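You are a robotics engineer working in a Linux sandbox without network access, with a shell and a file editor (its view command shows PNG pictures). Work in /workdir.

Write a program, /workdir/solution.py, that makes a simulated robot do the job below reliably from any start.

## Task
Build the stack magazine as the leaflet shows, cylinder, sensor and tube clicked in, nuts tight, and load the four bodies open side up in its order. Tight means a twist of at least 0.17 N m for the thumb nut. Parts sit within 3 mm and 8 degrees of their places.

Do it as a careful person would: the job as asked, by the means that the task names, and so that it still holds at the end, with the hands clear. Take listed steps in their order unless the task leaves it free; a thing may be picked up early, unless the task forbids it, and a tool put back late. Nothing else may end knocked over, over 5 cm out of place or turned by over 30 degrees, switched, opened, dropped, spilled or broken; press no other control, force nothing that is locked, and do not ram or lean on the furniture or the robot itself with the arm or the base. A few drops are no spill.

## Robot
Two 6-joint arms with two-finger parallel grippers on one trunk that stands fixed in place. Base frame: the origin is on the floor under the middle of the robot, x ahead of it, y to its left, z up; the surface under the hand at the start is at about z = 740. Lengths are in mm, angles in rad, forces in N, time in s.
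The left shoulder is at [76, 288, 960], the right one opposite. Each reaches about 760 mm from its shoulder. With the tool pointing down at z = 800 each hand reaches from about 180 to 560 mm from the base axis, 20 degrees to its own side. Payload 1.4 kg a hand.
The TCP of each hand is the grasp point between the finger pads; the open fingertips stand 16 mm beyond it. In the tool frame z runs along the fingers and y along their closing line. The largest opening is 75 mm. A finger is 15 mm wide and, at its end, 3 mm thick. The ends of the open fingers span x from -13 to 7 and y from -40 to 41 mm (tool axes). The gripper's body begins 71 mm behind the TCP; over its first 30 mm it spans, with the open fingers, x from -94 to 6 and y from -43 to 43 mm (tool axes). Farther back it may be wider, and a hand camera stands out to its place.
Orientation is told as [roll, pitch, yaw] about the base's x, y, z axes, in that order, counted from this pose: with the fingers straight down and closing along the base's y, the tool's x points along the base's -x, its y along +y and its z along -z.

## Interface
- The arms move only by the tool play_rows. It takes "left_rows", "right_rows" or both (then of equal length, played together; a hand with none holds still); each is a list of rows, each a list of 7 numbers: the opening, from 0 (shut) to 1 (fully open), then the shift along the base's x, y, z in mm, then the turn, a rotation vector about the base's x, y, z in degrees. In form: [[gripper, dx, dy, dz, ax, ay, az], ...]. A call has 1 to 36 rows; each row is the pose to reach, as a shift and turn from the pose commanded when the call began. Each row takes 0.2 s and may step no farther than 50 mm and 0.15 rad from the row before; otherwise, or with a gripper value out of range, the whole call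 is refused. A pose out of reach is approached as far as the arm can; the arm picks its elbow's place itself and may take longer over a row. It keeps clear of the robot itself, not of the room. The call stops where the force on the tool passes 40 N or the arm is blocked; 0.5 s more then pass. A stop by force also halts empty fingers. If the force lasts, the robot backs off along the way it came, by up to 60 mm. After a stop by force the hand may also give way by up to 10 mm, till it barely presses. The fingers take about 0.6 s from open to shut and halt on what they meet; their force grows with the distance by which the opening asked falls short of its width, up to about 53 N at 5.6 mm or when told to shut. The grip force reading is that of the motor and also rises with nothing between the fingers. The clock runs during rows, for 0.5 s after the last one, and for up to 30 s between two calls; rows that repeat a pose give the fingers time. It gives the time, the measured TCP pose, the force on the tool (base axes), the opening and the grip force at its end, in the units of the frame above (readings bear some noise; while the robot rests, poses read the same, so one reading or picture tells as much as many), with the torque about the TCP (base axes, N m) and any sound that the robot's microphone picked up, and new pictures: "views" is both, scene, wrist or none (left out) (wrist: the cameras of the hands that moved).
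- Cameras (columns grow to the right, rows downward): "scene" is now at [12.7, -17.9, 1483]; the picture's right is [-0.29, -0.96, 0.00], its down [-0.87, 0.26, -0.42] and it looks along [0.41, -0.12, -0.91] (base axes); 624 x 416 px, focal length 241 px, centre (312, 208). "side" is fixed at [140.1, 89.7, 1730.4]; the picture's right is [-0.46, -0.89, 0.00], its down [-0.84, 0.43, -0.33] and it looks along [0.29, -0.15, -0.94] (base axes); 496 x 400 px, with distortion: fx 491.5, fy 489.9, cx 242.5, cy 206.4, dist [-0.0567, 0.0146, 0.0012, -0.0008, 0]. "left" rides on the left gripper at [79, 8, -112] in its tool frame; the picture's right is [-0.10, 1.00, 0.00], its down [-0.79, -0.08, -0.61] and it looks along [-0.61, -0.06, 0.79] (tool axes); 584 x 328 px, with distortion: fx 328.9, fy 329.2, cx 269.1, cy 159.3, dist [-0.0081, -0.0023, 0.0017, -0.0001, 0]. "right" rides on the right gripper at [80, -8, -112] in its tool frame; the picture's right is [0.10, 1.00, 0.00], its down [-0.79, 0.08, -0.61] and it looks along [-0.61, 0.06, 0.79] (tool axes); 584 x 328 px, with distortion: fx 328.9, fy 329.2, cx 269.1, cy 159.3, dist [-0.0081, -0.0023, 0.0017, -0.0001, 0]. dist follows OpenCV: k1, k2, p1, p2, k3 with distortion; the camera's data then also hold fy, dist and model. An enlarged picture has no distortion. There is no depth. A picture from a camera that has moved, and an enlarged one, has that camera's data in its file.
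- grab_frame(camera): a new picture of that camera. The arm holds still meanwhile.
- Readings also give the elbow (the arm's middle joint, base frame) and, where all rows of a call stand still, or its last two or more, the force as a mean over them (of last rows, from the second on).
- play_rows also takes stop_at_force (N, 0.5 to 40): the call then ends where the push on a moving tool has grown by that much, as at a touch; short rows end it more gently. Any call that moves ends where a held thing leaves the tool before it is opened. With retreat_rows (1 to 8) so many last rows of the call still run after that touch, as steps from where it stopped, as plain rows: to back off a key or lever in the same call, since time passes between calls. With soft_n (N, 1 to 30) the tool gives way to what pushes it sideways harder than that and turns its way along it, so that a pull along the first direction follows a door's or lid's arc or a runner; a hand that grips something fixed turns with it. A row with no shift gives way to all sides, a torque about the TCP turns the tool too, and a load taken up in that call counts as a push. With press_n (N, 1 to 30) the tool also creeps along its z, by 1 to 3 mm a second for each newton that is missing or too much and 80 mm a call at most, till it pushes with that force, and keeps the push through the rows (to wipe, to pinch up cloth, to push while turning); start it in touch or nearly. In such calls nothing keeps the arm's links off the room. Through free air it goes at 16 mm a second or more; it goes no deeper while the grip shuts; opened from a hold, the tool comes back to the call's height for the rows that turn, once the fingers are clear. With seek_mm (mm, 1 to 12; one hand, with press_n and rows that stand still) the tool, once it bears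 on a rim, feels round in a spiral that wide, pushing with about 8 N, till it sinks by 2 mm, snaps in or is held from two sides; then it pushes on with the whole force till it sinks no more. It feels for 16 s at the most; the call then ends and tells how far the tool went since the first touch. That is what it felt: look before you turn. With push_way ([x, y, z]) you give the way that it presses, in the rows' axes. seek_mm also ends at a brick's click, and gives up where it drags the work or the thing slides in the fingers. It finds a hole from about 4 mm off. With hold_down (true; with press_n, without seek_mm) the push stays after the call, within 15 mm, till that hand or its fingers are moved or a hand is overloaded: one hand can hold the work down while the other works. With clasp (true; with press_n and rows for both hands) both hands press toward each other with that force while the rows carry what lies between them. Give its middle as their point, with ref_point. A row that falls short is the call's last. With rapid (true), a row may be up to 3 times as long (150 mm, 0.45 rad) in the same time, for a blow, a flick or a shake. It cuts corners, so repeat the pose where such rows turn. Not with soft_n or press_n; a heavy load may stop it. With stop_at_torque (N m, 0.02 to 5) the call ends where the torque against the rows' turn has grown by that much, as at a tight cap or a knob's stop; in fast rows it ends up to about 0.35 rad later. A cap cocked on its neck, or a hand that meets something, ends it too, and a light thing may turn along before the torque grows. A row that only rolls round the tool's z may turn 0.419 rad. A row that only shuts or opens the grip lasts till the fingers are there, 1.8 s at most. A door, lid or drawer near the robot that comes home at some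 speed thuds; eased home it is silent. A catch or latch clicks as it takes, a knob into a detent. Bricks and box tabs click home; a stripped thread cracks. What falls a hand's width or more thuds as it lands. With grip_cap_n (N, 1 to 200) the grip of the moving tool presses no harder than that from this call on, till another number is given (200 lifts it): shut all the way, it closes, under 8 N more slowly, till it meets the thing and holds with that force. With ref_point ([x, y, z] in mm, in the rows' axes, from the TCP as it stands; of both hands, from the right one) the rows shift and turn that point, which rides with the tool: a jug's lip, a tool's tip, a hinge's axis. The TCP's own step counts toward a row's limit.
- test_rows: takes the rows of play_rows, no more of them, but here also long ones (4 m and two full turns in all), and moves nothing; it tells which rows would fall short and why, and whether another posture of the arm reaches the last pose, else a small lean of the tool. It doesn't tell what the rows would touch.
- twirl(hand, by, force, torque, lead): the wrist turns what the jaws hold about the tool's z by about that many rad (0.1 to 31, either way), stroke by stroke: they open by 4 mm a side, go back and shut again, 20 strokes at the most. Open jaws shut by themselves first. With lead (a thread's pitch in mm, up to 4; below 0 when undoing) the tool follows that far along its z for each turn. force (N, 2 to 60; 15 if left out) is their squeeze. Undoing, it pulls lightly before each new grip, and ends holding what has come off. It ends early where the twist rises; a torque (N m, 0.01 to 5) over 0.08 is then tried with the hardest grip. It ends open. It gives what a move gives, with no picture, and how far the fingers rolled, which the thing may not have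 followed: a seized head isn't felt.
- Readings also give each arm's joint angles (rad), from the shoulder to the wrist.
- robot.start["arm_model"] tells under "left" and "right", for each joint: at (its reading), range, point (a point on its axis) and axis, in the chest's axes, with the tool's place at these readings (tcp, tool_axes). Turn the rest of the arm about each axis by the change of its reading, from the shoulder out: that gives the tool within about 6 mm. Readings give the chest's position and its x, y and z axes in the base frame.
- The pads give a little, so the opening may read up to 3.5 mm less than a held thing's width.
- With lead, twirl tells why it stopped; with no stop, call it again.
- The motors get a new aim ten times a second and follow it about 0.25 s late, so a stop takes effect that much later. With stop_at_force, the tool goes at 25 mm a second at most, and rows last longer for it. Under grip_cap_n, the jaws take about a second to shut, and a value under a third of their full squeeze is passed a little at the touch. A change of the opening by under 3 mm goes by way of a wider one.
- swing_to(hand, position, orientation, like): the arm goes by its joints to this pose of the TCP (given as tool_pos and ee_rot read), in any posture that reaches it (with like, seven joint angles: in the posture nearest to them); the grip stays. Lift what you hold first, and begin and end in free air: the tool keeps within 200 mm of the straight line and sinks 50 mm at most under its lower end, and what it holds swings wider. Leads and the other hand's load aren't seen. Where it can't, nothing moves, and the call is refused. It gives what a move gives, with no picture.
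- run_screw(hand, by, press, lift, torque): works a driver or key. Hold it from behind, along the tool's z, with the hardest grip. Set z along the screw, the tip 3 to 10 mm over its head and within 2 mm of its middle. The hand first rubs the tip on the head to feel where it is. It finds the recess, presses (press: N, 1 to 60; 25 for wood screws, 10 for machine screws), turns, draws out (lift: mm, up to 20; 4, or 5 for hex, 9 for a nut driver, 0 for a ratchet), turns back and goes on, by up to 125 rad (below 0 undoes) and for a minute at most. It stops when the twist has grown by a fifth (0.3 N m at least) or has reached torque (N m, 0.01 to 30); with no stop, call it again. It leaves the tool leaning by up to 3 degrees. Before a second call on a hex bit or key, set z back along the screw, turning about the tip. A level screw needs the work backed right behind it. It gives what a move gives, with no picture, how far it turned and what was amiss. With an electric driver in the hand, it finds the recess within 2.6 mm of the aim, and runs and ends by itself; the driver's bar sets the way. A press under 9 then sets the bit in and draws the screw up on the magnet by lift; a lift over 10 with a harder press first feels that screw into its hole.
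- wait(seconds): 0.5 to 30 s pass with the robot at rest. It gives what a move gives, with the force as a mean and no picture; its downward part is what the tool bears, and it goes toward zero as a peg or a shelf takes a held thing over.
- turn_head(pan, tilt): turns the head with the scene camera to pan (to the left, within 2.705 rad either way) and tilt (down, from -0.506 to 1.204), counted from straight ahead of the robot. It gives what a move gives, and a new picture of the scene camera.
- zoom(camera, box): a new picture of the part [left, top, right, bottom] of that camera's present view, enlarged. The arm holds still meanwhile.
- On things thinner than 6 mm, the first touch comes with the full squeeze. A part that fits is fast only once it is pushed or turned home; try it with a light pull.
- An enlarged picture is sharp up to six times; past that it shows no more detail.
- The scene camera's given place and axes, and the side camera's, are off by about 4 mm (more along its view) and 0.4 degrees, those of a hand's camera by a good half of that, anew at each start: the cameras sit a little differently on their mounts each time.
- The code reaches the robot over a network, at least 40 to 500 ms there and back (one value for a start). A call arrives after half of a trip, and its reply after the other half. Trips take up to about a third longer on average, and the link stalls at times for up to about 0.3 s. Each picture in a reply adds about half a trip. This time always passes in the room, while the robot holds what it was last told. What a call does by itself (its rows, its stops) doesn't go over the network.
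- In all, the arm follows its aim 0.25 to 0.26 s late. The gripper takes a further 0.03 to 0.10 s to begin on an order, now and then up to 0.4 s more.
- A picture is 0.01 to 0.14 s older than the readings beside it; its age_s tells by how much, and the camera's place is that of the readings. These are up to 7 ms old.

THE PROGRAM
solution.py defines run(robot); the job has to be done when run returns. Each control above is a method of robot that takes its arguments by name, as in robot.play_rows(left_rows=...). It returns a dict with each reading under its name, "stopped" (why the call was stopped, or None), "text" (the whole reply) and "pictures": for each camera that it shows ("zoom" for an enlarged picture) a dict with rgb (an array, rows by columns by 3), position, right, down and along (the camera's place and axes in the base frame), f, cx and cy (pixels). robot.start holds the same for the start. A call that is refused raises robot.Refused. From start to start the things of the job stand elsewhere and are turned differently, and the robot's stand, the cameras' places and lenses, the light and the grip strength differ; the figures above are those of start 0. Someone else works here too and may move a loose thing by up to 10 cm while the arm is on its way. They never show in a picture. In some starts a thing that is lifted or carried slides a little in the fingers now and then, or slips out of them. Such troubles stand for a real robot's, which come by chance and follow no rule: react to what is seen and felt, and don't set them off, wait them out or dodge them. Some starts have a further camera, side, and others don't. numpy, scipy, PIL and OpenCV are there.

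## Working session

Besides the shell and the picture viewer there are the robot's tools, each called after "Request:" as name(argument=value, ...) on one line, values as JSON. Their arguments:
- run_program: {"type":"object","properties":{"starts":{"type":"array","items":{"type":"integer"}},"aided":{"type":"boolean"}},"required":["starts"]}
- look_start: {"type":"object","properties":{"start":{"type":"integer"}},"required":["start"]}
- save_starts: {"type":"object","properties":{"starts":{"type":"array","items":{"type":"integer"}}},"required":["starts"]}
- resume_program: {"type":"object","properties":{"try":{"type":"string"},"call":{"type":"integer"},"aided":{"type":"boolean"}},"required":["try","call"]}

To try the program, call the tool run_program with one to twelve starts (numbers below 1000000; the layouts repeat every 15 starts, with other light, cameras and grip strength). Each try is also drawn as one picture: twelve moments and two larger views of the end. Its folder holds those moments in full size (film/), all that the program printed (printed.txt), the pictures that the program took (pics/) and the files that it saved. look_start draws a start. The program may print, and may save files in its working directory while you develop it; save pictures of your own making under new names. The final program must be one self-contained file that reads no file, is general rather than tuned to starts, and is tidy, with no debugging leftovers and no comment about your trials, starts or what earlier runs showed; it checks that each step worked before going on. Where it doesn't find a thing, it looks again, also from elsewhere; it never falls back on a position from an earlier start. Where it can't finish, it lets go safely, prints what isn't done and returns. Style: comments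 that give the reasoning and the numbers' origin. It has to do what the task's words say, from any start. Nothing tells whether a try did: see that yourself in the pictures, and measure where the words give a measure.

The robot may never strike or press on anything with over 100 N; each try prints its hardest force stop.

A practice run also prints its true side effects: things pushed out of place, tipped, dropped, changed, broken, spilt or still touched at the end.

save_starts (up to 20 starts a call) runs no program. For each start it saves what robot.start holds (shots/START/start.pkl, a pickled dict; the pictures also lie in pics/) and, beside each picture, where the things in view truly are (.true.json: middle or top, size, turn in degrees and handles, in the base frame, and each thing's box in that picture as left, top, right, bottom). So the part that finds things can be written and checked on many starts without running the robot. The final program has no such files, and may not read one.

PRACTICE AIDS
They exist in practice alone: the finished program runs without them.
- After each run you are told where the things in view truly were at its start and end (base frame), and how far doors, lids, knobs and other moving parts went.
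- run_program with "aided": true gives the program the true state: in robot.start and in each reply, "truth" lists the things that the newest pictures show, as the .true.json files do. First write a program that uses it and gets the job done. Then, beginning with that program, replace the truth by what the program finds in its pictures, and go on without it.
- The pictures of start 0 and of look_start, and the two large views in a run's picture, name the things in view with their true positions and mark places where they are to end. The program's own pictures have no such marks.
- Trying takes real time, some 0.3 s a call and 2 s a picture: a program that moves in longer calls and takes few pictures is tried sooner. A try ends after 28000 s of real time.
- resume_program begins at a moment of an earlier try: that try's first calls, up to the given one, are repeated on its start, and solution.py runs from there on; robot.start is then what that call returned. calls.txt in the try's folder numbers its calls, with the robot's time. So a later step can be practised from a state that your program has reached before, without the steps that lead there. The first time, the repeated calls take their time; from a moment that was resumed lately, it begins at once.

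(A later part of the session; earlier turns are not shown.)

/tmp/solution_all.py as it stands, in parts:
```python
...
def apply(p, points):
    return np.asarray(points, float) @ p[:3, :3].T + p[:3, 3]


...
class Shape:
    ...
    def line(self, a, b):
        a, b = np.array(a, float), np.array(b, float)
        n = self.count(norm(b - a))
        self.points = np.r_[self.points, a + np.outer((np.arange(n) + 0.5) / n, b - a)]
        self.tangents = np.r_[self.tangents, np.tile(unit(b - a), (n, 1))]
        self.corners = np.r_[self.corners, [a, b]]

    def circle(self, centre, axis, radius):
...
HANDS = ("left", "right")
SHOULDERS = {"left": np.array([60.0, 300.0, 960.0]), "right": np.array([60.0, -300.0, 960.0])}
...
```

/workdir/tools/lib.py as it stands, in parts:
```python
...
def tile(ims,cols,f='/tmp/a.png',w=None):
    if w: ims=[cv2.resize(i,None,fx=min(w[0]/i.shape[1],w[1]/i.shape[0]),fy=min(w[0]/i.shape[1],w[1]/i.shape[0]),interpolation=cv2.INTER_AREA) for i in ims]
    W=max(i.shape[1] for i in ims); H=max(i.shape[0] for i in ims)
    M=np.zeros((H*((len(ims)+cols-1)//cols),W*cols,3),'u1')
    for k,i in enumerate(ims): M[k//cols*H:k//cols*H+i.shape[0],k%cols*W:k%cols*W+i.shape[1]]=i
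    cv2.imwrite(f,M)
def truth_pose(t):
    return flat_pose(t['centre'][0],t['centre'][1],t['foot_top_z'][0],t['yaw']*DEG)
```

```bash
cd /workdir; cat src/40_vision.py src/50_arm.py src/exp_base.py tools/lib.py tools/build.sh
```

```text
# ---------------------------------------------------------------------------
# Vision: fit a shape's edges to a picture.
# ---------------------------------------------------------------------------

class View:
    """A picture with its lens, and the camera's place as the robot reads it."""

    def __init__(self, picture):
        self.rgb = np.asarray(picture["rgb"], np.float32)
        self.size = np.array(self.rgb.shape[1::-1])
        self.f = np.array([picture["f"], picture.get("fy", picture["f"])], float)
        self.centre = np.array([picture["cx"], picture["cy"]]) - 0.5  # pixel 0 spans 0 to 1
        self.dist = np.array(picture.get("dist", np.zeros(5)), float)
        axes = np.c_[picture["right"], picture["down"], picture["along"]]
        self.pose = pose(picture["position"], Rotation.from_matrix(axes).as_matrix())

    def project(self, points):
        """Pixels of points that are given in the camera's frame."""
        xy = points[..., :2] / np.maximum(points[..., 2:], 1.0)
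        if self.dist.any():
            k1, k2, p1, p2, _ = self.dist
            x, y = xy[..., 0], xy[..., 1]
            r2 = np.minimum(x * x + y * y, 2.0)  # the polynomial folds back far outside the picture
            gain = 1 + r2 * (k1 + k2 * r2)
            xy = np.stack([x * gain + 2 * p1 * x * y + p2 * (r2 + 2 * x * x),
                           y * gain + 2 * p2 * x * y + p1 * (r2 + 2 * y * y)], -1)
        return xy * self.f + self.centre

    def inside(self, pixels, margin=0.0):
        return ((pixels >= margin) & (pixels <= self.size - 1 - margin)).all(-1)

    def sample(self, pixels):
        pixels = pixels.astype(np.float32)
        return cv2.remap(self.rgb, pixels[..., 0], pixels[..., 1], cv2.INTER_LINEAR,
                         borderMode=cv2.BORDER_REPLICATE)


class Probes:
    """The edge points of a shape that a view should show, and what lies to either side of each."""

    def __init__(self, view, shape, place, others=(), reach=0.0):
        self.view = view
        local, tangents = shape.edges(inv(place)[:3, 3])
        points = apply(place, local)
        pixels = view.project(points)
        index = np.flatnonzero(view.inside(pixels, 3) & (points[:, 2] > 30))
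        points, pixels, tangents = points[index], pixels[index], tangents[index] @ place[:3, :3].T
        along = view.project(points + 0.1 * tangents) - pixels
        scale = view.f[0] / points[:, 2]  # pixels to the mm
        stretch = np.linalg.norm(along, axis=1) / (0.1 * scale)
        normals = unit(along)[:, ::-1] * [1, -1]
        # Rays 1.2 pixels (0.25 mm at least) to either side tell which materials meet at the edge.
        aside = np.c_[normals, np.zeros(len(index))] * np.maximum(0.25, 1.2 / scale)[:, None]
        rays = unit(np.concatenate([points, points - aside, points + aside]))
        depth, faces, stuff = (a.reshape(3, len(index), *a.shape[1:])
                               for a in cast([(shape, place), *others], rays))
        distance = np.linalg.norm(points, axis=1)
        keep = (depth[0] > distance - 0.3) & (stretch > 0.3)
        keep &= (depth[1:] > distance - 4 - 3 / scale).all(0)
        same = stuff[1] == stuff[2]
        crease = same & ((faces[1] * faces[2]).sum(1) < 0.8) & ~np.isin(stuff[1], (TABLE, BLACK, FINGER))
        contrast = PALETTE[stuff[2]] - PALETTE[stuff[1]]
        strength = np.linalg.norm(contrast, axis=1)
        signed = strength > np.where((stuff[1:] == METAL).any(0), 0.7, 0.25)
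        dim = np.isin(stuff[1:], (BLACK, FINGER)).all(0)
        # Creases are rounded and metal has highlights, so outlines of known contrast count most.
        # Where a wall meets a floor, its shadow smears the edge.
        weight = np.where(signed, 1.0, np.where(same, 0.25, 0.35))
        corner = ~same & (depth[1:] < distance + 1.5 + 3 / scale).all(0)
        weight *= np.where(corner & ((faces[1] * faces[2]).sum(1) < 0.8), 0.4, 1.0)
        if shape.clear:
            walls = shape.solids[0].walls(inv(place)[:3, 3], rays @ place[:3, :3]).reshape(3, -1)
            keep &= (walls[1] != walls[2]) & same
            signed, weight = np.ones_like(keep), np.where(walls[1:].min(0) == 0, 1.0, 0.6)
            contrast = np.outer(walls[2] - walls[1], (-0.75, -0.1, 0.6))  # bluer, on light or dark
        else:
            keep &= (~same | crease) & ~dim
        if others:
            # The outline of a thing in front (a finger, mostly) would be taken for the edge.
            wide = np.c_[normals, np.zeros(len(index))] * np.maximum(0.8, min(reach, 6) / scale)[:, None]
            front = cast(others, unit(np.concatenate([points - wide, points + wide])))[0]
            keep &= front.reshape(2, -1).min(0) > distance - 8
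        self.index, self.local = index[keep], local[index[keep]]
        self.pixels, self.normals, self.scale = pixels[keep], normals[keep], scale[keep]
        self.signed, self.contrast = signed[keep], unit(contrast[keep])
        self.sides = stuff[1:, keep]
        self.weight = (weight * np.minimum(1.0, stretch))[keep]

    def __len__(self):
        return len(self.index)

    def respond(self, reach, blur=1.0):
        """The edge's strength (grey levels a pixel) at each whole offset along the normals."""
        pad = int(3 * blur + 1)
        offsets = np.arange(-reach - pad, reach + pad + 1.0)
        pixels = self.pixels[:, None] + offsets[:, None] * self.normals[:, None]
        along = (self.normals[:, ::-1] * [1, -1])[:, None]
        profile = sum(self.view.sample(pixels + k * along) for k in (-1.2, 0, 1.2)) / 3
        slope = ndimage.gaussian_filter1d(profile, blur, axis=1, order=1)[:, pad:-pad]
        strength = np.where(self.signed[:, None], np.einsum("nkc,nc->nk", slope, self.contrast),
                            np.linalg.norm(slope, axis=2))
        return np.maximum(strength, 0)

    def scan(self, reach):
        """Finds each probe's candidate edges, to a fraction of a pixel."""
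        s = self.respond(reach)
        left, mid, right = s[:, :-2], s[:, 1:-1], s[:, 2:]
        peak = (mid > left) & (mid >= right) & (mid > 2.5)  # about three times the grain
        fraction = 0.5 * (left - right) / np.minimum(left - 2 * mid + right, -1e-6)
        self.offsets = np.arange(1.0 - reach, reach) + np.where(peak, fraction, 0)
        self.peaks = np.where(peak, mid, 0)

    def misses(self, pixels, width):
        """How far the best edge lies from these pixels along the normals, and its strength."""
        gaps = self.offsets - ((pixels - self.pixels) * self.normals).sum(1)[:, None]
        best = (self.peaks ** 0.7 * np.exp(-0.5 * (gaps / np.reshape(width, (-1, 1))) ** 2)).argmax(1)
        rows = np.arange(len(best))
        return gaps[rows, best], self.peaks[rows, best]

    def slopes(self, place):
        """How each probe moves along its normal with a small step of the shape in its own frame."""
        points = apply(place, self.local)
        n = self.normals * self.view.f
        push = np.c_[n, -(n * points[:, :2]).sum(1) / points[:, 2]] / points[:, 2:]
        push = push @ place[:3, :3]
        return np.c_[push, np.cross(self.local, push)]


def best_shift(view, probes, reach):
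    """The shift in the picture, up to reach pixels, that lays the probes on the most edges."""
    stride = max(1.5, reach / 22)
    smooth = cv2.GaussianBlur(view.rgb, (0, 0), 0.8 * stride)
    slope = np.stack([cv2.Sobel(smooth, -1, 1, 0), cv2.Sobel(smooth, -1, 0, 1)], -1) * stride / 8
    steps = np.arange(-round(reach / stride), round(reach / stride) + 1) * stride
    shifts = np.stack(np.meshgrid(steps, steps), -1).reshape(-1, 2)
    score = np.zeros(len(shifts))
    chosen = np.arange(0, len(probes), max(1, len(probes) // 250))
    for k in chosen:
        at = np.rint(probes.pixels[k] + shifts).astype(int)
        seen = view.inside(at)
        across = slope[at[seen, 1], at[seen, 0]] @ probes.normals[k]
        s = across @ probes.contrast[k] if probes.signed[k] else np.linalg.norm(across, axis=1)
        score[seen] += probes.weight[k] * np.tanh(s / 20)  # a strong edge counts no more than a fair one
    return shifts[score.argmax()], score.max() / probes.weight[chosen].sum()


class Fit:
    """A shape's pose in the camera's frame, fitted to views that share the camera's place.

    guess and cov are the prior: a pose, and the covariance of a small step in the shape's frame.
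    others(place) lists what else is in sight. support is the share of the edges that was found.
    """

    def __init__(self, views, shape, guess, cov, others=lambda place: (), start=None):
        self.views, self.shape, self.guess, self.others = views, shape, guess, others
        self.prior = np.linalg.inv(cov)
        self.place = guess if start is None else start
        self.information, self.support, self.length = np.zeros((6, 6)), 0.0, 0.0

    def solve(self, slopes, gaps, weights):
        offset = pose_step(inv(self.guess) @ self.place)
        self.information = slopes.T @ (slopes * weights[:, None])
        step = np.linalg.solve(self.information + self.prior,
                               slopes.T @ (gaps * weights) - self.prior @ offset)
        self.place = self.place @ step_pose(step)

    def search(self, reach):
        """Moves the shape as far as reach pixels across the first view, to its best match."""
        view = self.views[0]
        probes = Probes(view, self.shape, self.place, self.others(self.place))
        if len(probes) >= 8:
            shift, _ = best_shift(view, probes, reach)
            for _ in range(2):
                moved = view.project(apply(self.place, probes.local)) - probes.pixels
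                self.solve(probes.slopes(self.place), ((shift - moved) * probes.normals).sum(1),
                           np.full(len(probes), 4.0 / len(probes)))
        return self

    def refine(self, widths):
        """Draws the shape onto the edges that lie within each of these widths (mm) in turn."""
        for width in widths:
            sets = [Probes(v, self.shape, self.place, self.others(self.place), 4) for v in self.views]
            self.probes = sets = [p for p in sets if len(p)]
            if sum(map(len, sets)) < 8:
                self.support = self.length = 0.0
                break
            for p in sets:
                p.scan(int(min(40, 2.5 * width * np.median(p.scale) + 3)))
            for _ in range(3):
                slopes, gaps, weights, found = [], [], [], []
                for p in sets:
                    pixels = p.view.project(apply(self.place, p.local))
                    band = np.maximum(width * p.scale, 0.8)
                    gap, strength = p.misses(pixels, band)
                    trust = strength / (strength + 6) / (1 + (gap / (0.7 * band)) ** 2) ** 2
                    # An edge is good to about 0.3 pixels, the model to 0.15 mm.
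                    variance = 0.3 ** 2 + (max(0.15, 0.3 * width) * p.scale) ** 2
                    slopes.append(p.slopes(self.place))
                    gaps.append(gap)
                    weights.append(p.weight * trust / variance / 6)  # neighbours share their errors
                    found.append((strength > 0) & (np.abs(gap) < np.maximum(0.6 * p.scale, 1.0)))
                self.solve(*map(np.concatenate, (slopes, gaps, weights)))
            counts = np.concatenate([p.weight ** 2 for p in sets])
            self.support = float(counts @ np.concatenate(found) / counts.sum())
            self.length = float(counts @ np.concatenate(found) * self.shape.spacing / len(sets))
        return self

    @property
    def cov(self):
        return np.linalg.inv(self.information + self.prior)


# ---------------------------------------------------------------------------
# The arm's kinematics. The lengths come from robot.start["arm_model"].
# ---------------------------------------------------------------------------

HANDS = ("left", "right")
SHOULDERS = {"left": np.array([60.0, 300.0, 960.0]), "right": np.array([60.0, -300.0, 960.0])}
UPPER_ARM, FOREARM, WRIST_LINK, SHOULDER_OUT = 264.0, 252.25, 74.0, 20.0
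FOREARM_BEND = 0.2402  # the forearm's line against its joint's zero
WRIST_IN_TOOL = np.array([-44.0, 0.0, -166.3])  # where the last two axes cross
# Swing, shoulder, elbow, pitch, sway, roll. The elbow's lower end is where the arm is stretched.
JOINT_LOW = np.array([-2.5, -1.536, FOREARM_BEND, -1.536, -1.536, -2.059])
JOINT_HIGH = np.array([2.5, 2.059, 3.054, 1.536, 1.536, 2.059])


def posture(hand, tools):
    """Joint angles, points on the joints' axes and those axes, for one tool pose or many."""
    tools = np.asarray(tools)
    x, z = tools[..., :3, 0], tools[..., :3, 2]
    wrist = tools[..., :3, 3] + tools[..., :3, :3] @ WRIST_IN_TOOL
    foot = np.broadcast_to(SHOULDERS[hand], wrist.shape)
    out = unit((wrist - foot) * [1, 1, 0])
    across = np.cross(EZ, out)
    sway = np.arcsin(np.clip((z * across).sum(-1), -1, 1))
    link = unit(z - across * np.sin(sway)[..., None])
    sway_axis = np.cross(across, link)
    roll = np.arctan2((np.cross(sway_axis, x) * z).sum(-1), (sway_axis * x).sum(-1))
    shoulder, pitch_point = foot + SHOULDER_OUT * out, wrist - WRIST_LINK * link
    far, high = ((pitch_point - shoulder) * out).sum(-1), (pitch_point - shoulder)[..., 2]
    cos = (far ** 2 + high ** 2 - UPPER_ARM ** 2 - FOREARM ** 2) / (2 * UPPER_ARM * FOREARM)
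    bend = np.arccos(np.clip(cos, -1, 1))
    lift = np.arctan2(far, high) - np.arctan2(FOREARM * np.sin(bend), UPPER_ARM + FOREARM * np.cos(bend))
    elbow = shoulder + UPPER_ARM * (np.sin(lift)[..., None] * out + np.cos(lift)[..., None] * EZ)
    pitch = wrap(np.arctan2((link * out).sum(-1), link[..., 2]) - lift - bend - FOREARM_BEND)
    angles = np.stack([np.arctan2(out[..., 1], out[..., 0]), lift,
                       bend + FOREARM_BEND - np.maximum(cos - 1, 0), pitch, sway, roll], -1)
    points = np.stack([foot, shoulder, elbow, pitch_point, wrist, wrist], -2)
    axes = np.stack([np.broadcast_to(EZ, out.shape), across, across, across, sway_axis, z], -2)
    return angles, points, axes


def slack(hand, tools):
    """How far (rad) the tightest joint is from its end; below zero the pose is out of reach."""
    angles = posture(hand, tools)[0]
    room = np.minimum(angles - JOINT_LOW, JOINT_HIGH - angles)
    room[..., 2] = np.minimum(room[..., 2], 0.4 * (angles[..., 2] - JOINT_LOW[2]))  # stretching gains little
    return room.min(-1)
import numpy as np, pickle, time, cv2
from scipy.spatial.transform import Rotation as Rot
R0=np.diag([-1.,1,-1])
def rpy2R(r): return Rot.from_euler('xyz',r).as_matrix()@R0
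def R2rpy(R): return Rot.from_matrix(R@R0).as_euler('xyz')
def rv(v): return Rot.from_rotvec(v).as_matrix()
def lg(R): return Rot.from_matrix(R).as_rotvec()
def proj(p,X):
    d=np.array(X,float)-p['position']
    z=d@p['along']
    return p['cx']+p['f']*(d@p['right'])/z, p['cy']+p['f']*(d@p['down'])/z
class B:
    def __init__(s,robot):
        s.r=robot; s.last=robot.start; s.g={'left':1.,'right':1.}; s.log=[]
        s.cmd={h:s.pose(h) for h in s.g}
    def call(s,name,**k):
        r=getattr(s.r,name)(**k)
        if 'left_tool_pos' in r: s.last=r
        s.log.append((name,k,r))
        return r
    def pose(s,h): return np.array(s.last[h+'_tool_pos']),rpy2R(s.last[h+'_ee_rot'])
    def rel(s,h,d,w=(0,0,0),g=None,step=30,n=None,hold=0,**k):
        if g is not None: s.g[h]=g
        d=np.array(d,float); w=np.array(w,float)
        n=n or int(max(1,np.ceil(np.linalg.norm(d)/step),np.ceil(np.linalg.norm(w)/0.12)))
        rows=[[s.g[h],*(d*i/n),*np.degrees(w*i/n)] for i in range(1,n+1)]
        rows+= [rows[-1]]*hold
        r=s.call('play_rows',**{h+'_rows':[[float(x) for x in q] for q in rows]},**k)
        p,R=s.cmd[h]; s.cmd[h]=(p+d,rv(w)@R)
        return r
    def go(s,h,p,rpy,**k):
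        p0,R0_=s.cmd[h]
        return s.rel(h,np.array(p)-p0,lg(rpy2R(rpy)@R0_.T),**k)
    def show(s,h,tag=''):
        r=s.last; p,R=s.pose(h); pc,Rc=s.cmd[h]
        print(tag,'t',r['t'],'pos',p,'err',(p-pc).round(1),np.degrees(lg(R@Rc.T)).round(1),'F',r[h+'_wrist_force'],'M',r[h+'_moment'],'w',r[h+'_gripper_width'],r[h+'_gripper_force'],r['stopped'])
    def save(s): pickle.dump((s.r.start,s.log),open('log.pkl','wb'))
def truth(r,name):
    return [t for t in r['truth'] if name in t['name']]
import glob,os,pickle,sys
import numpy as np
np.set_printoptions(suppress=True,precision=2,linewidth=170)
_src=''.join(open(f).read() for f in sorted(glob.glob('/workdir/src/[0-9]*.py')))
exec(compile(_src,'solution_all','exec'))
open('/tmp/solution_all.py','w').write(_src)
def loadlog(n):
    return pickle.load(open(glob.glob(f'/workdir/runs/{n:03d}_*/log.pkl')[0],'rb'))
def bright(rgb,g=0.6): return ((np.clip(rgb,0,255)/255.)**g*255).astype('u1')[...,::-1].copy()
def draw(view,items,sc=2,g=0.6,crop=False,others=()):
    im=cv2.resize(bright(view.rgb,g),None,fx=sc,fy=sc,interpolation=cv2.INTER_CUBIC); allp=[]
    for k,(sh,pl) in enumerate(items):
        p=Probes(view,sh,pl,[it for j,it in enumerate(items) if j!=k]+list(others))
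        for u,s in zip(p.pixels,p.signed):
            c=(u+0.5)*sc-0.5
            cv2.circle(im,(int(c[0]*16),int(c[1]*16)),14,(0,0,255) if s else (0,200,0),-1,cv2.LINE_AA,4)
        allp.append(p.pixels)
    if crop:
        a=np.concatenate(allp)
        if len(a):
            lo=np.maximum((a.min(0)-15)*sc,0).astype(int); hi=((a.max(0)+15)*sc).astype(int)
            im=im[lo[1]:hi[1],lo[0]:hi[0]]
    return im
def tile(ims,cols,f='/tmp/a.png',w=None):
    if w: ims=[cv2.resize(i,None,fx=min(w[0]/i.shape[1],w[1]/i.shape[0]),fy=min(w[0]/i.shape[1],w[1]/i.shape[0]),interpolation=cv2.INTER_AREA) for i in ims]
    W=max(i.shape[1] for i in ims); H=max(i.shape[0] for i in ims)
    M=np.zeros((H*((len(ims)+cols-1)//cols),W*cols,3),'u1')
    for k,i in enumerate(ims): M[k//cols*H:k//cols*H+i.shape[0],k%cols*W:k%cols*W+i.shape[1]]=i
    cv2.imwrite(f,M)
def truth_pose(t):
    return flat_pose(t['centre'][0],t['centre'][1],t['foot_top_z'][0],t['yaw']*DEG)
#!/bin/sh
# build.sh [extra files] -> solution.py
cd /workdir; cat src/[0-9]*.py "$@" > solution.py; python3 -m py_compile solution.py
```

```bash
cd /workdir; cat tools/params.py; cat /tmp/g.py; ls runs/003_start9/pics | head -30; ls shots/0 shots/0/pics; cat shots/0/pics/000_scene.true.json | head -80
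```

```text
# parametric models for measuring
def pbase_shape(p):
    s=Shape(3.0); g=lambda *k:[p[x] for x in k]
    t,fl=g('t','floor')
    s.box((-p['X'],p['X']),(-p['Y'],p['Y']),(0,t),'metal')
    s.box((p['sx0'],p['sx1']),(-p['sy'],p['sy']),(t,fl),'metal')
    for k in (-1,1):
        y=sorted((k*p['wi'],k*p['wo']))
        s.box((p['hx0'],p['hx1']),y,(fl,p['hz']),'black')
        s.box((p['lx0'],p['hx0']),y,(fl,p['lz']),'black')
        s.rod((p['px'],k*p['py'],t),p['pz']-t,p['pr'],'metal')
        s.rod((p['px'],k*p['py'],p['pz']),p['stz']-p['pz'],p['str'],'metal')
    s.box((p['ex0'],p['ex1']),(-p['ey'],p['ey']),(fl,p['ez']),'black')
    s.box((p['bx0'],p['bx1']),(-p['wi'],p['wi']),(fl,p['bz']),'black')
    s.box((p['qx0'],p['qx1']),(-p['qy'],p['qy']),(fl,p['qz']),'metal')
    pocket(s,(p['cx0'],p['cx1']),(-p['cy'],p['cy']),p['qz'],p['cz'],p['cw'],p['cc'],p['cd'])
    pocket(s,(p['nx0'],p['nx1']),(p['ny0'],p['ny1']),t,p['nz'],p['nw'],p['cc'],p['cd'])
    s.box((p['ax0'],p['ax1']),(p['ay0'],p['ay1']),(t,t+0.05),'label')
    return s
def pocket(s,x,y,z0,z1,w,c,d):
    for axis,span,ends in ((0,x,y),(1,(y[0]-w,y[1]+w),x)):
        for e,k in zip(ends,(-1,1)):
            s.prism([(e,z0),(e+k*w,z0),(e+k*w,z1),(e+k*c,z1),(e,z1-d)],*span,'black',axis)
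BASE=dict(t=6,floor=8,sx0=-122,sx1=121,sy=29,wi=21,wo=29,hx0=-75,hx1=37,hz=35,lx0=-122,lz=14,px=-47,py=55,pz=36,pr=8,stz=61,str=3,
  ex0=-122,ex1=-116,ey=21,ez=15,bx0=32,bx1=37,bz=20,qx0=38,qx1=121,qy=15,qz=13,cx0=42,cx1=116,cy=11.5,cz=19,cw=4,cc=1.5,cd=2,
  nx0=-112,nx1=-87,ny0=38,ny1=55,nz=13,nw=4,ax0=26,ax1=96,ay0=-56,ay1=-40)
def dataset(runs,name):
    out=[]
    for run in runs:
        s,log=pickle.load(open(glob.glob(f'/workdir/runs/{run}/log.pkl')[0],'rb'))
        last=s
        for n,k,r in log:
            if 'left_tool_pos' in r: last=r
            if n=='grab_frame' and k['camera']!='scene':
                h=k['camera']; what=r.get('what') or (run.startswith('004') and [t for t in r['truth'] if 'base' in t['name']] or [None])[0]
                cur=None
                if what and name in what['name']:
                    c=[t for t in r['truth'] if t['name']==what['name']]
                    if c: what=min(c,key=lambda t:norm(np.subtract(t['centre'],what['centre'])))
                    cur=dict(views=[View(r['pictures'][h])],hand=h,truth=truth_pose(what),width=last[h+'_gripper_width'],run=run,last=last,
                      mount=inv(pose(s['arm_model'][h]['tcp']+np.array([0,0,960.]),np.array(s['arm_model'][h]['tool_axes']).T))@View(s['pictures'][h]).pose)
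                    out.append(cur)
            if n=='zoom' and k['camera']!='scene' and cur: cur['views'].append(View(r['pictures']['zoom']))
    return out
def finger_shape(k):
    s=Shape(2.0)
    s.prism([(0,16),(3*k,16),(32*k,-58),(0,-58)],-9,8,'finger',0)
    s.prism([(-9,16),(-9,-58),(-70,-58)],*sorted((0,12*k)),'finger',1)
    return s
FING={k:finger_shape(k) for k in (-1,1)}
PALM=Shape(5); PALM.box((-104,10),(-70,70),(-85,-57),'finger')
def hand_items(mount,width):
    T=inv(mount)
    return [(FING[k],T@pose((0,k*width/2,0))) for k in (-1,1)]+[(PALM,T)]
def hand_prior(d,place,shift=6,turn=4*DEG):
    A=adjoint(inv(place)@inv(d['mount'])@pose((-20,0,-80)))
    return A@spread(shift,turn)@A.T
def bundle(D,make,P,widths,fixed=(),psig=2.0,oth=None,quiet=False):
    keys=[k for k in P if k not in fixed]; P=dict(P); P0=dict(P); n=len(keys)
    for width in widths:
        sh=make(P); per=[]
        for k in keys:
            for e in (1e-3,-1e-3):
                s2=make({**P,k:P[k]+e})
                if len(s2.points)==len(sh.points) and [b[4] for b in s2.barrels]==[b[4] for b in sh.barrels]: break
            per.append((s2,e))
        H=np.eye(n)/psig**2; g=np.array([P0[k]-P[k] for k in keys])/psig**2; back=[]; sup=[]
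        for d in D:
            o=oth(d) if oth else hand_items(d['mount'],d['width'])
            guess=inv(d['views'][0].pose)@d['truth']
            f=Fit(d['views'],sh,guess,d.get('cov',None) if 'cov' in d else hand_prior(d,guess),lambda p:o,start=d['place']).refine([width]); d['place']=f.place; d['support']=f.support; sup.append(f.support)
            if f.support<0.45: continue
            eye=inv(f.place)[:3,3]; base=sh.edges(eye)[0]; dP=np.stack([(s2.edges(eye)[0]-base)/e for s2,e in per],-1)
            A=[];r=[];w=[]
            for p in f.probes:
                px=p.view.project(apply(f.place,p.local)); band=np.maximum(width*p.scale,0.8)
                gap,st=p.misses(px,band); J=p.slopes(f.place)
                A.append(np.c_[J,np.einsum('ni,nik->nk',J[:,:3],dP[p.index])]); r.append(gap)
                w.append(p.weight*st/(st+6)/(1+(gap/(.7*band))**2)**2/(0.09+(0.15*p.scale)**2)/6)
            A,r,w=map(np.concatenate,(A,r,w)); M=A.T@(A*w[:,None]); b=A.T@(r*w); M[:6,:6]+=f.prior; b[:6]-=f.prior@pose_step(inv(guess)@f.place)
            K=np.linalg.solve(M[:6,:6],M[:6,6:]); H+=M[6:,6:]-M[6:,:6]@K; g+=b[6:]-K.T@b[:6]; back.append((d,K))
        st=np.linalg.solve(H,g)
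        for d,K in back: d['place']=d['place']@step_pose(-K@st)
        for k,x in zip(keys,st): P[k]+=x
        if not quiet: print(width,'support',np.round(np.mean(sup),3),len(back),'max step',keys[np.abs(st).argmax()],np.abs(st).max().round(2),flush=True)
    sd=np.sqrt(np.diag(np.linalg.inv(H)))
    print(', '.join(f'{k}={P[k]:.2f}'+(f'(+-{s:.1f})' if s>0.15 else '') for k,s in zip(keys,sd)))
    return P
def ppusher_shape(p):
    s=Shape(1.5); e=p['e']
    s.box((-27+e,p['x']),(-20+e,20-e),(0,p['h']),'white'); s.box((p['x'],p['x1']),(-p['y'],p['y']),(0,p['z']),'white'); s.bore((p['hx'],0,p['hz']),p['z']-p['hz'],p['hr'],'hole'); return s
PUSHER=dict(e=0,x=7,z=12,hx=17,hz=3,hr=4.5,h=22,x1=27,y=20)
def pbridge_shape(p):
    s=Shape(2.5); X,Y,c,d=p['X'],p['Y'],p['c'],p['d']
    s.prism([(X,Y-d),(X-c,Y),(c-X,Y),(-X,Y-d),(-X,d-Y),(c-X,-Y),(X-c,-Y),(X,d-Y)],0,p['h'],'black')
    s.bore((0,0,p['z']),p['h']-p['z'],p['R'],'black'); s.bore((0,0,0),p['z']+0.1,p['r'],'black')
    for k in (-1,1): s.bore((0,k*p['hy'],0),p['h'],p['hr'],'black')
    return s
BRIDGE=dict(X=28,Y=70,c=8,d=8,h=14,z=4,R=24.4,r=22,hy=58,hr=3.7)
def cyl_shape(p):
    s=Shape(1.5); w=p['w']
    for x0,x1 in ((-24.5+p['e'],-24.5+p['b']),(47.5-p['b'],47.5-p['e'])):
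        s.box((x0,x1),(-w,w),(0,p['h']),'metal')
    for x in (11.5-p['fx'],11.5+p['fx']):
        s.rod((x,0,p['h']),p['fz']-p['h'],p['fr'],'metal'); s.rod((x,0,p['fz']),p['top']-p['fz'],p['br'],'blue'); s.bore((x,0,p['fz']),p['top']-p['fz'],p['bi'],'hole')
    s.rod((-24.5+p['b'],0,p['az']),72-2*p['b'],p['r'],'metal',EX)
    s.rod((p['k1'],0,p['az']),-24.5-p['k1'],p['rr'],'metal',EX)
    s.box((p['k0'],p['k1']),(-p['ky'],p['ky']),(p['kz0'],p['kz1']),'brass')
    s.rod(((p['k0']+p['k1'])/2,0,p['pz']),p['kz0']-p['pz'],p['pr'],'metal')
    return s
CYL=dict(w=11,e=0,b=14,h=22,fx=29,fz=29.5,fr=4.6,top=32,br=4.6,bi=2.8,az=11,r=9,k0=-47.5,k1=-39.5,rr=2.8,ky=4.5,kz0=7,kz1=15,pz=1,pr=3)
def psensor_shape(p,side=-1):
    s=Shape(1.2)
    s.box((-p['X'],p['X']),(-p['Y'],p['Y']),(0,p['h']),'yellow'); s.rod((0,0,p['h']),p['top']-p['h'],p['r'],'metal')
    s.box((-p['wx'],p['wx']),sorted((side*p['Y'],side*(p['Y']+p['wt']))),(p['w0'],p['w1']),'red'); return s
SENSOR=dict(X=12,Y=8,h=34,top=42,r=4,wx=6,w0=14,w1=28,wt=0.3)
def ptube_shape(p):
    s=Shape(2.0,clear=True); s.rod((0,0,0),p['h'],p['R'],'blue'); s.bore((0,0,0),p['h'],p['r'],'blue'); s.barrels.append((np.zeros(3),EZ,p['h'],p['r'],s.count(p['h']))); return s
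TUBE=dict(h=84,R=24,r=22)
def pnut_shape(p):
    s=Shape(1.0); s.rod((0,0,0),p['h'],p['R'],'brass'); s.bore((0,0,0),p['h'],p['r'],'hole'); return s
NUT=dict(h=12,R=10.8,r=3)
def pbody_shape(p,col='purple'):
    s=Shape(1.5); s.rod((0,0,0),p['h'],p['R'],col); s.bore((0,0,3),p['h']-3,p['r'],'hole')
    s.rod((0,0,3),p['z']-3,p['R2'],col); s.bore((0,0,3),p['z']-3,p['r2'],'hole'); return s
BODY=dict(h=25,R=20,r=17,z=22,R2=12.5,r2=11)
exec(open('/workdir/tools/lib.py').read())
O=pickle.load(open('/tmp/armdata.pkl','rb'))
def jac(h,T):
    a,p,x=posture(h,T); return a,adjoint(inv(T))@np.r_[np.cross(p,x).T,x.T]
for key in (('007_start14','left'),('007_start14','right'),('004_start12','left')):
    S=[o for o in O if (o['run'],o['hand'])==key]; print(key)
    if key[0][:3]=='004': S=S[:7]
    A=[];y=[]
    for o in S:
        T=o['cam']@inv(o['mount']); E=pose_step(inv(T)@o['truth']@inv(o['place'])@inv(o['mount'])); a,J=jac(key[1],T)
        Jb=adjoint(inv(T)@o['truth'])[:,[0,1,2,5]]; Jm=adjoint(o['mount'])
        o.update(E=E,J=J,a=a,Jb=Jb,Jm=Jm,T=T)
        A.append(np.c_[J,Jm,Jb]); y.append(E)
    W=np.array([1,1,1,200,200,200.]); A2=np.concatenate([a*W[:,None] for a in A]); y2=np.concatenate([v*W for v in y])
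    sig=np.r_[[.05]*6,[2.2]*3,[.004]*3,.4,.4,.4,.005]
    x=np.linalg.solve(A2.T@A2+np.diag(1/sig**2),A2.T@y2); print('offs',x[:6]/DEG,'mount',x[6:9],x[9:12]/DEG,'base',x[12:15],x[15]/DEG)
    for o,a in zip(S,A):
        r=o['E']-a@x; print(o['a'],'res',r[:3],r[3:]/DEG,'dq',np.linalg.solve(o['J'],r)/DEG)
000_left.json
000_left.png
000_right.json
000_right.png
000_scene.json
000_scene.png
000_side.json
000_side.png
002_scene.json
002_scene.png
003_zoom.json
003_zoom.png
004_zoom.json
004_zoom.png
005_zoom.json
005_zoom.png
006_zoom.json
006_zoom.png
007_zoom.json
007_zoom.png
008_zoom.json
008_zoom.png
009_zoom.json
009_zoom.png
010_zoom.json
010_zoom.png
011_zoom.json
011_zoom.png
012_zoom.json
012_zoom.png
shots/0:
pics
start.pkl

shots/0/pics:
000_left.json
000_left.png
000_left.true.json
000_right.json
000_right.png
000_right.true.json
000_scene.json
000_scene.png
000_scene.true.json
000_side.json
000_side.png
000_side.true.json
{"time_s": 0.0, "things": [{"name": "magazine base", "centre": [515.0, 23.0, 771.0], "size": [244.0, 140.0, 63.0], "yaw": -102.0, "tilt": 0, "foot_top_z": [740.0, 803.0], "box": [224, 157, 296, 197]}, {"name": "pusher block", "centre": [536.0, 229.0, 751.0], "size": [54.0, 40.0, 22.0], "yaw": -124.0, "tilt": 0, "foot_top_z": [740.0, 762.0], "box": [190, 177, 198, 191]}, {"name": "tube bridge", "centre": [356.0, 146.0, 747.0], "size": [56.0, 140.0, 14.0], "yaw": 164.0, "tilt": 0, "foot_top_z": [740.0, 754.0], "box": [209, 216, 255, 235]}, {"name": "wide-bore cylinder body", "centre": [357.0, -107.0, 752.0], "size": [40.0, 40.0, 25.0], "yaw": -95.0, "tilt": 0, "foot_top_z": [740.0, 765.0], "box": [302, 197, 314, 211]}, {"name": "wide-bore cylinder body", "centre": [270.0, -98.0, 752.0], "size": [40.0, 40.0, 25.0], "yaw": 69.0, "tilt": 0, "foot_top_z":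 [740.0, 765.0], "box": [307, 221, 319, 235]}, {"name": "wide-bore cylinder body", "centre": [352.0, -302.0, 752.0], "size": [40.0, 40.0, 25.0], "yaw": -130.0, "tilt": 0, "foot_top_z": [740.0, 765.0], "box": [356, 183, 369, 197]}, {"name": "wide-bore cylinder body", "centre": [330.0, -193.0, 752.0], "size": [40.0, 40.0, 25.0], "yaw": 10.0, "tilt": 0, "foot_top_z": [740.0, 765.0], "box": [329, 197, 341, 211]}, {"name": "feed cylinder", "centre": [336.0, 17.0, 756.0], "size": [95.0, 22.0, 32.0], "yaw": 29.0, "tilt": 0, "foot_top_z": [740.0, 772.0], "box": [260, 207, 284, 230]}, {"name": "light sensor", "centre": [256.0, 142.0, 761.0], "size": [24.0, 16.0, 42.0], "yaw": -49.0, "tilt": 0, "foot_top_z": [740.0, 782.0], "box": [233, 248, 244, 259]}, {"name": "thumb nut", "centre": [527.0, -346.0, 746.0], "size": [22.0, 21.0, 12.0], "yaw": -159.0, "tilt": 0, "foot_top_z": [740.0, 752.0], "box": [352, 146, 359, 152]}, {"name": "thumb nut", "centre": [491.0, -295.0, 746.0], "size": [22.0, 21.0, 12.0], "yaw": 17.0, "tilt": 0, "foot_top_z": [740.0, 752.0], "box": [343, 156, 350, 163]}, {"name": "stack tube", "centre": [521.0, -224.0, 782.0], "size": [48.0, 48.0, 84.0], "yaw": 147.0, "tilt": 0, "foot_top_z": [740.0, 824.0], "box": [319, 139, 334, 164]}, {"name": "magazine leaflet", "centre": [748.0, 38.0, 873.0], "size": [420.0, 193.0, 265.0], "yaw": -94.0, "tilt": 0, "foot_top_z": [740.0, 1005.0], "box": [149, 45, 301, 159]}]}
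```

View /workdir/start0/pics/000_scene.png

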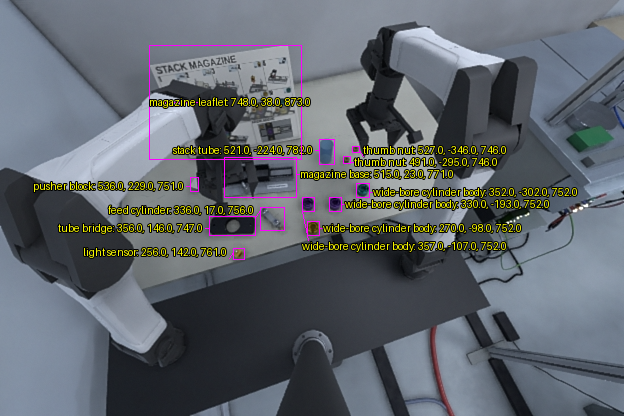

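View /workdir/runs/003_start9/pics/003_zoom.png

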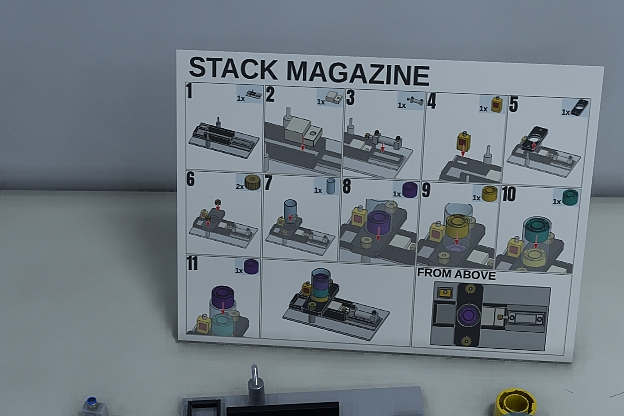

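```bash
cd /workdir; cat > /tmp/lay.py <<'E'
exec(open('/workdir/tools/lib.py').read())
import json
ims=[]
for s in range(15):
    th={}
    for f in glob.glob(f'shots/{s}/pics/*.true.json'):
        for t in json.load(open(f))['things']: th[(t['name'],tuple(t['centre']))]=t
    im=np.full((330,480,3),255,'u1'); k=0.42
    P=lambda p:(int(240-p[1]*k),int(330-(p[0]-170)*k))
    for h in HANDS:
        cv2.circle(im,P(SHOULDERS[h]),int(486*k),(200,200,200),1)
    for t in th.values():
        T=truth_pose(t); a,b=t['size'][0]/2,t['size'][1]/2
        col={'magazine base':(90,90,90),'pusher block':(0,160,0),'tube bridge':(0,0,0),'feed cylinder':(200,0,0),'light sensor':(0,200,230),'thumb nut':(0,120,200),'stack tube':(255,150,0),'wide-bore cylinder body':(160,0,160),'magazine leaflet':(0,0,255)}[t['name']]
        if t['name'] in('thumb nut','stack tube','wide-bore cylinder body'): cv2.circle(im,P(T[:2,3]),int(a*k),col,1)
        else:
            if 'leaflet' in t['name']: pass
            cv2.polylines(im,[np.array([P(q) for q in apply(T,[(a,b,0),(a,-b,0),(-a,-b,0),(-a,b,0)])])],True,col,1)
            if 'leaf' not in t['name']: cv2.line(im,P(T[:2,3]),P(apply(T,(a,0,0))),col,1)
            if 'base' in t['name']: cv2.circle(im,P(apply(T,(-98,46,0))),3,col,-1)
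    cv2.putText(im,f'{s} n={len(th)}',(5,15),0,0.5,(0,0,0)); cv2.rectangle(im,(0,0),(479,329),(0,0,0))
    ims.append(im)
tile(ims,4,'/tmp/a.png')
E
export OMP_NUM_THREADS=1; python3 /tmp/lay.py
```

```text
(no output)
```

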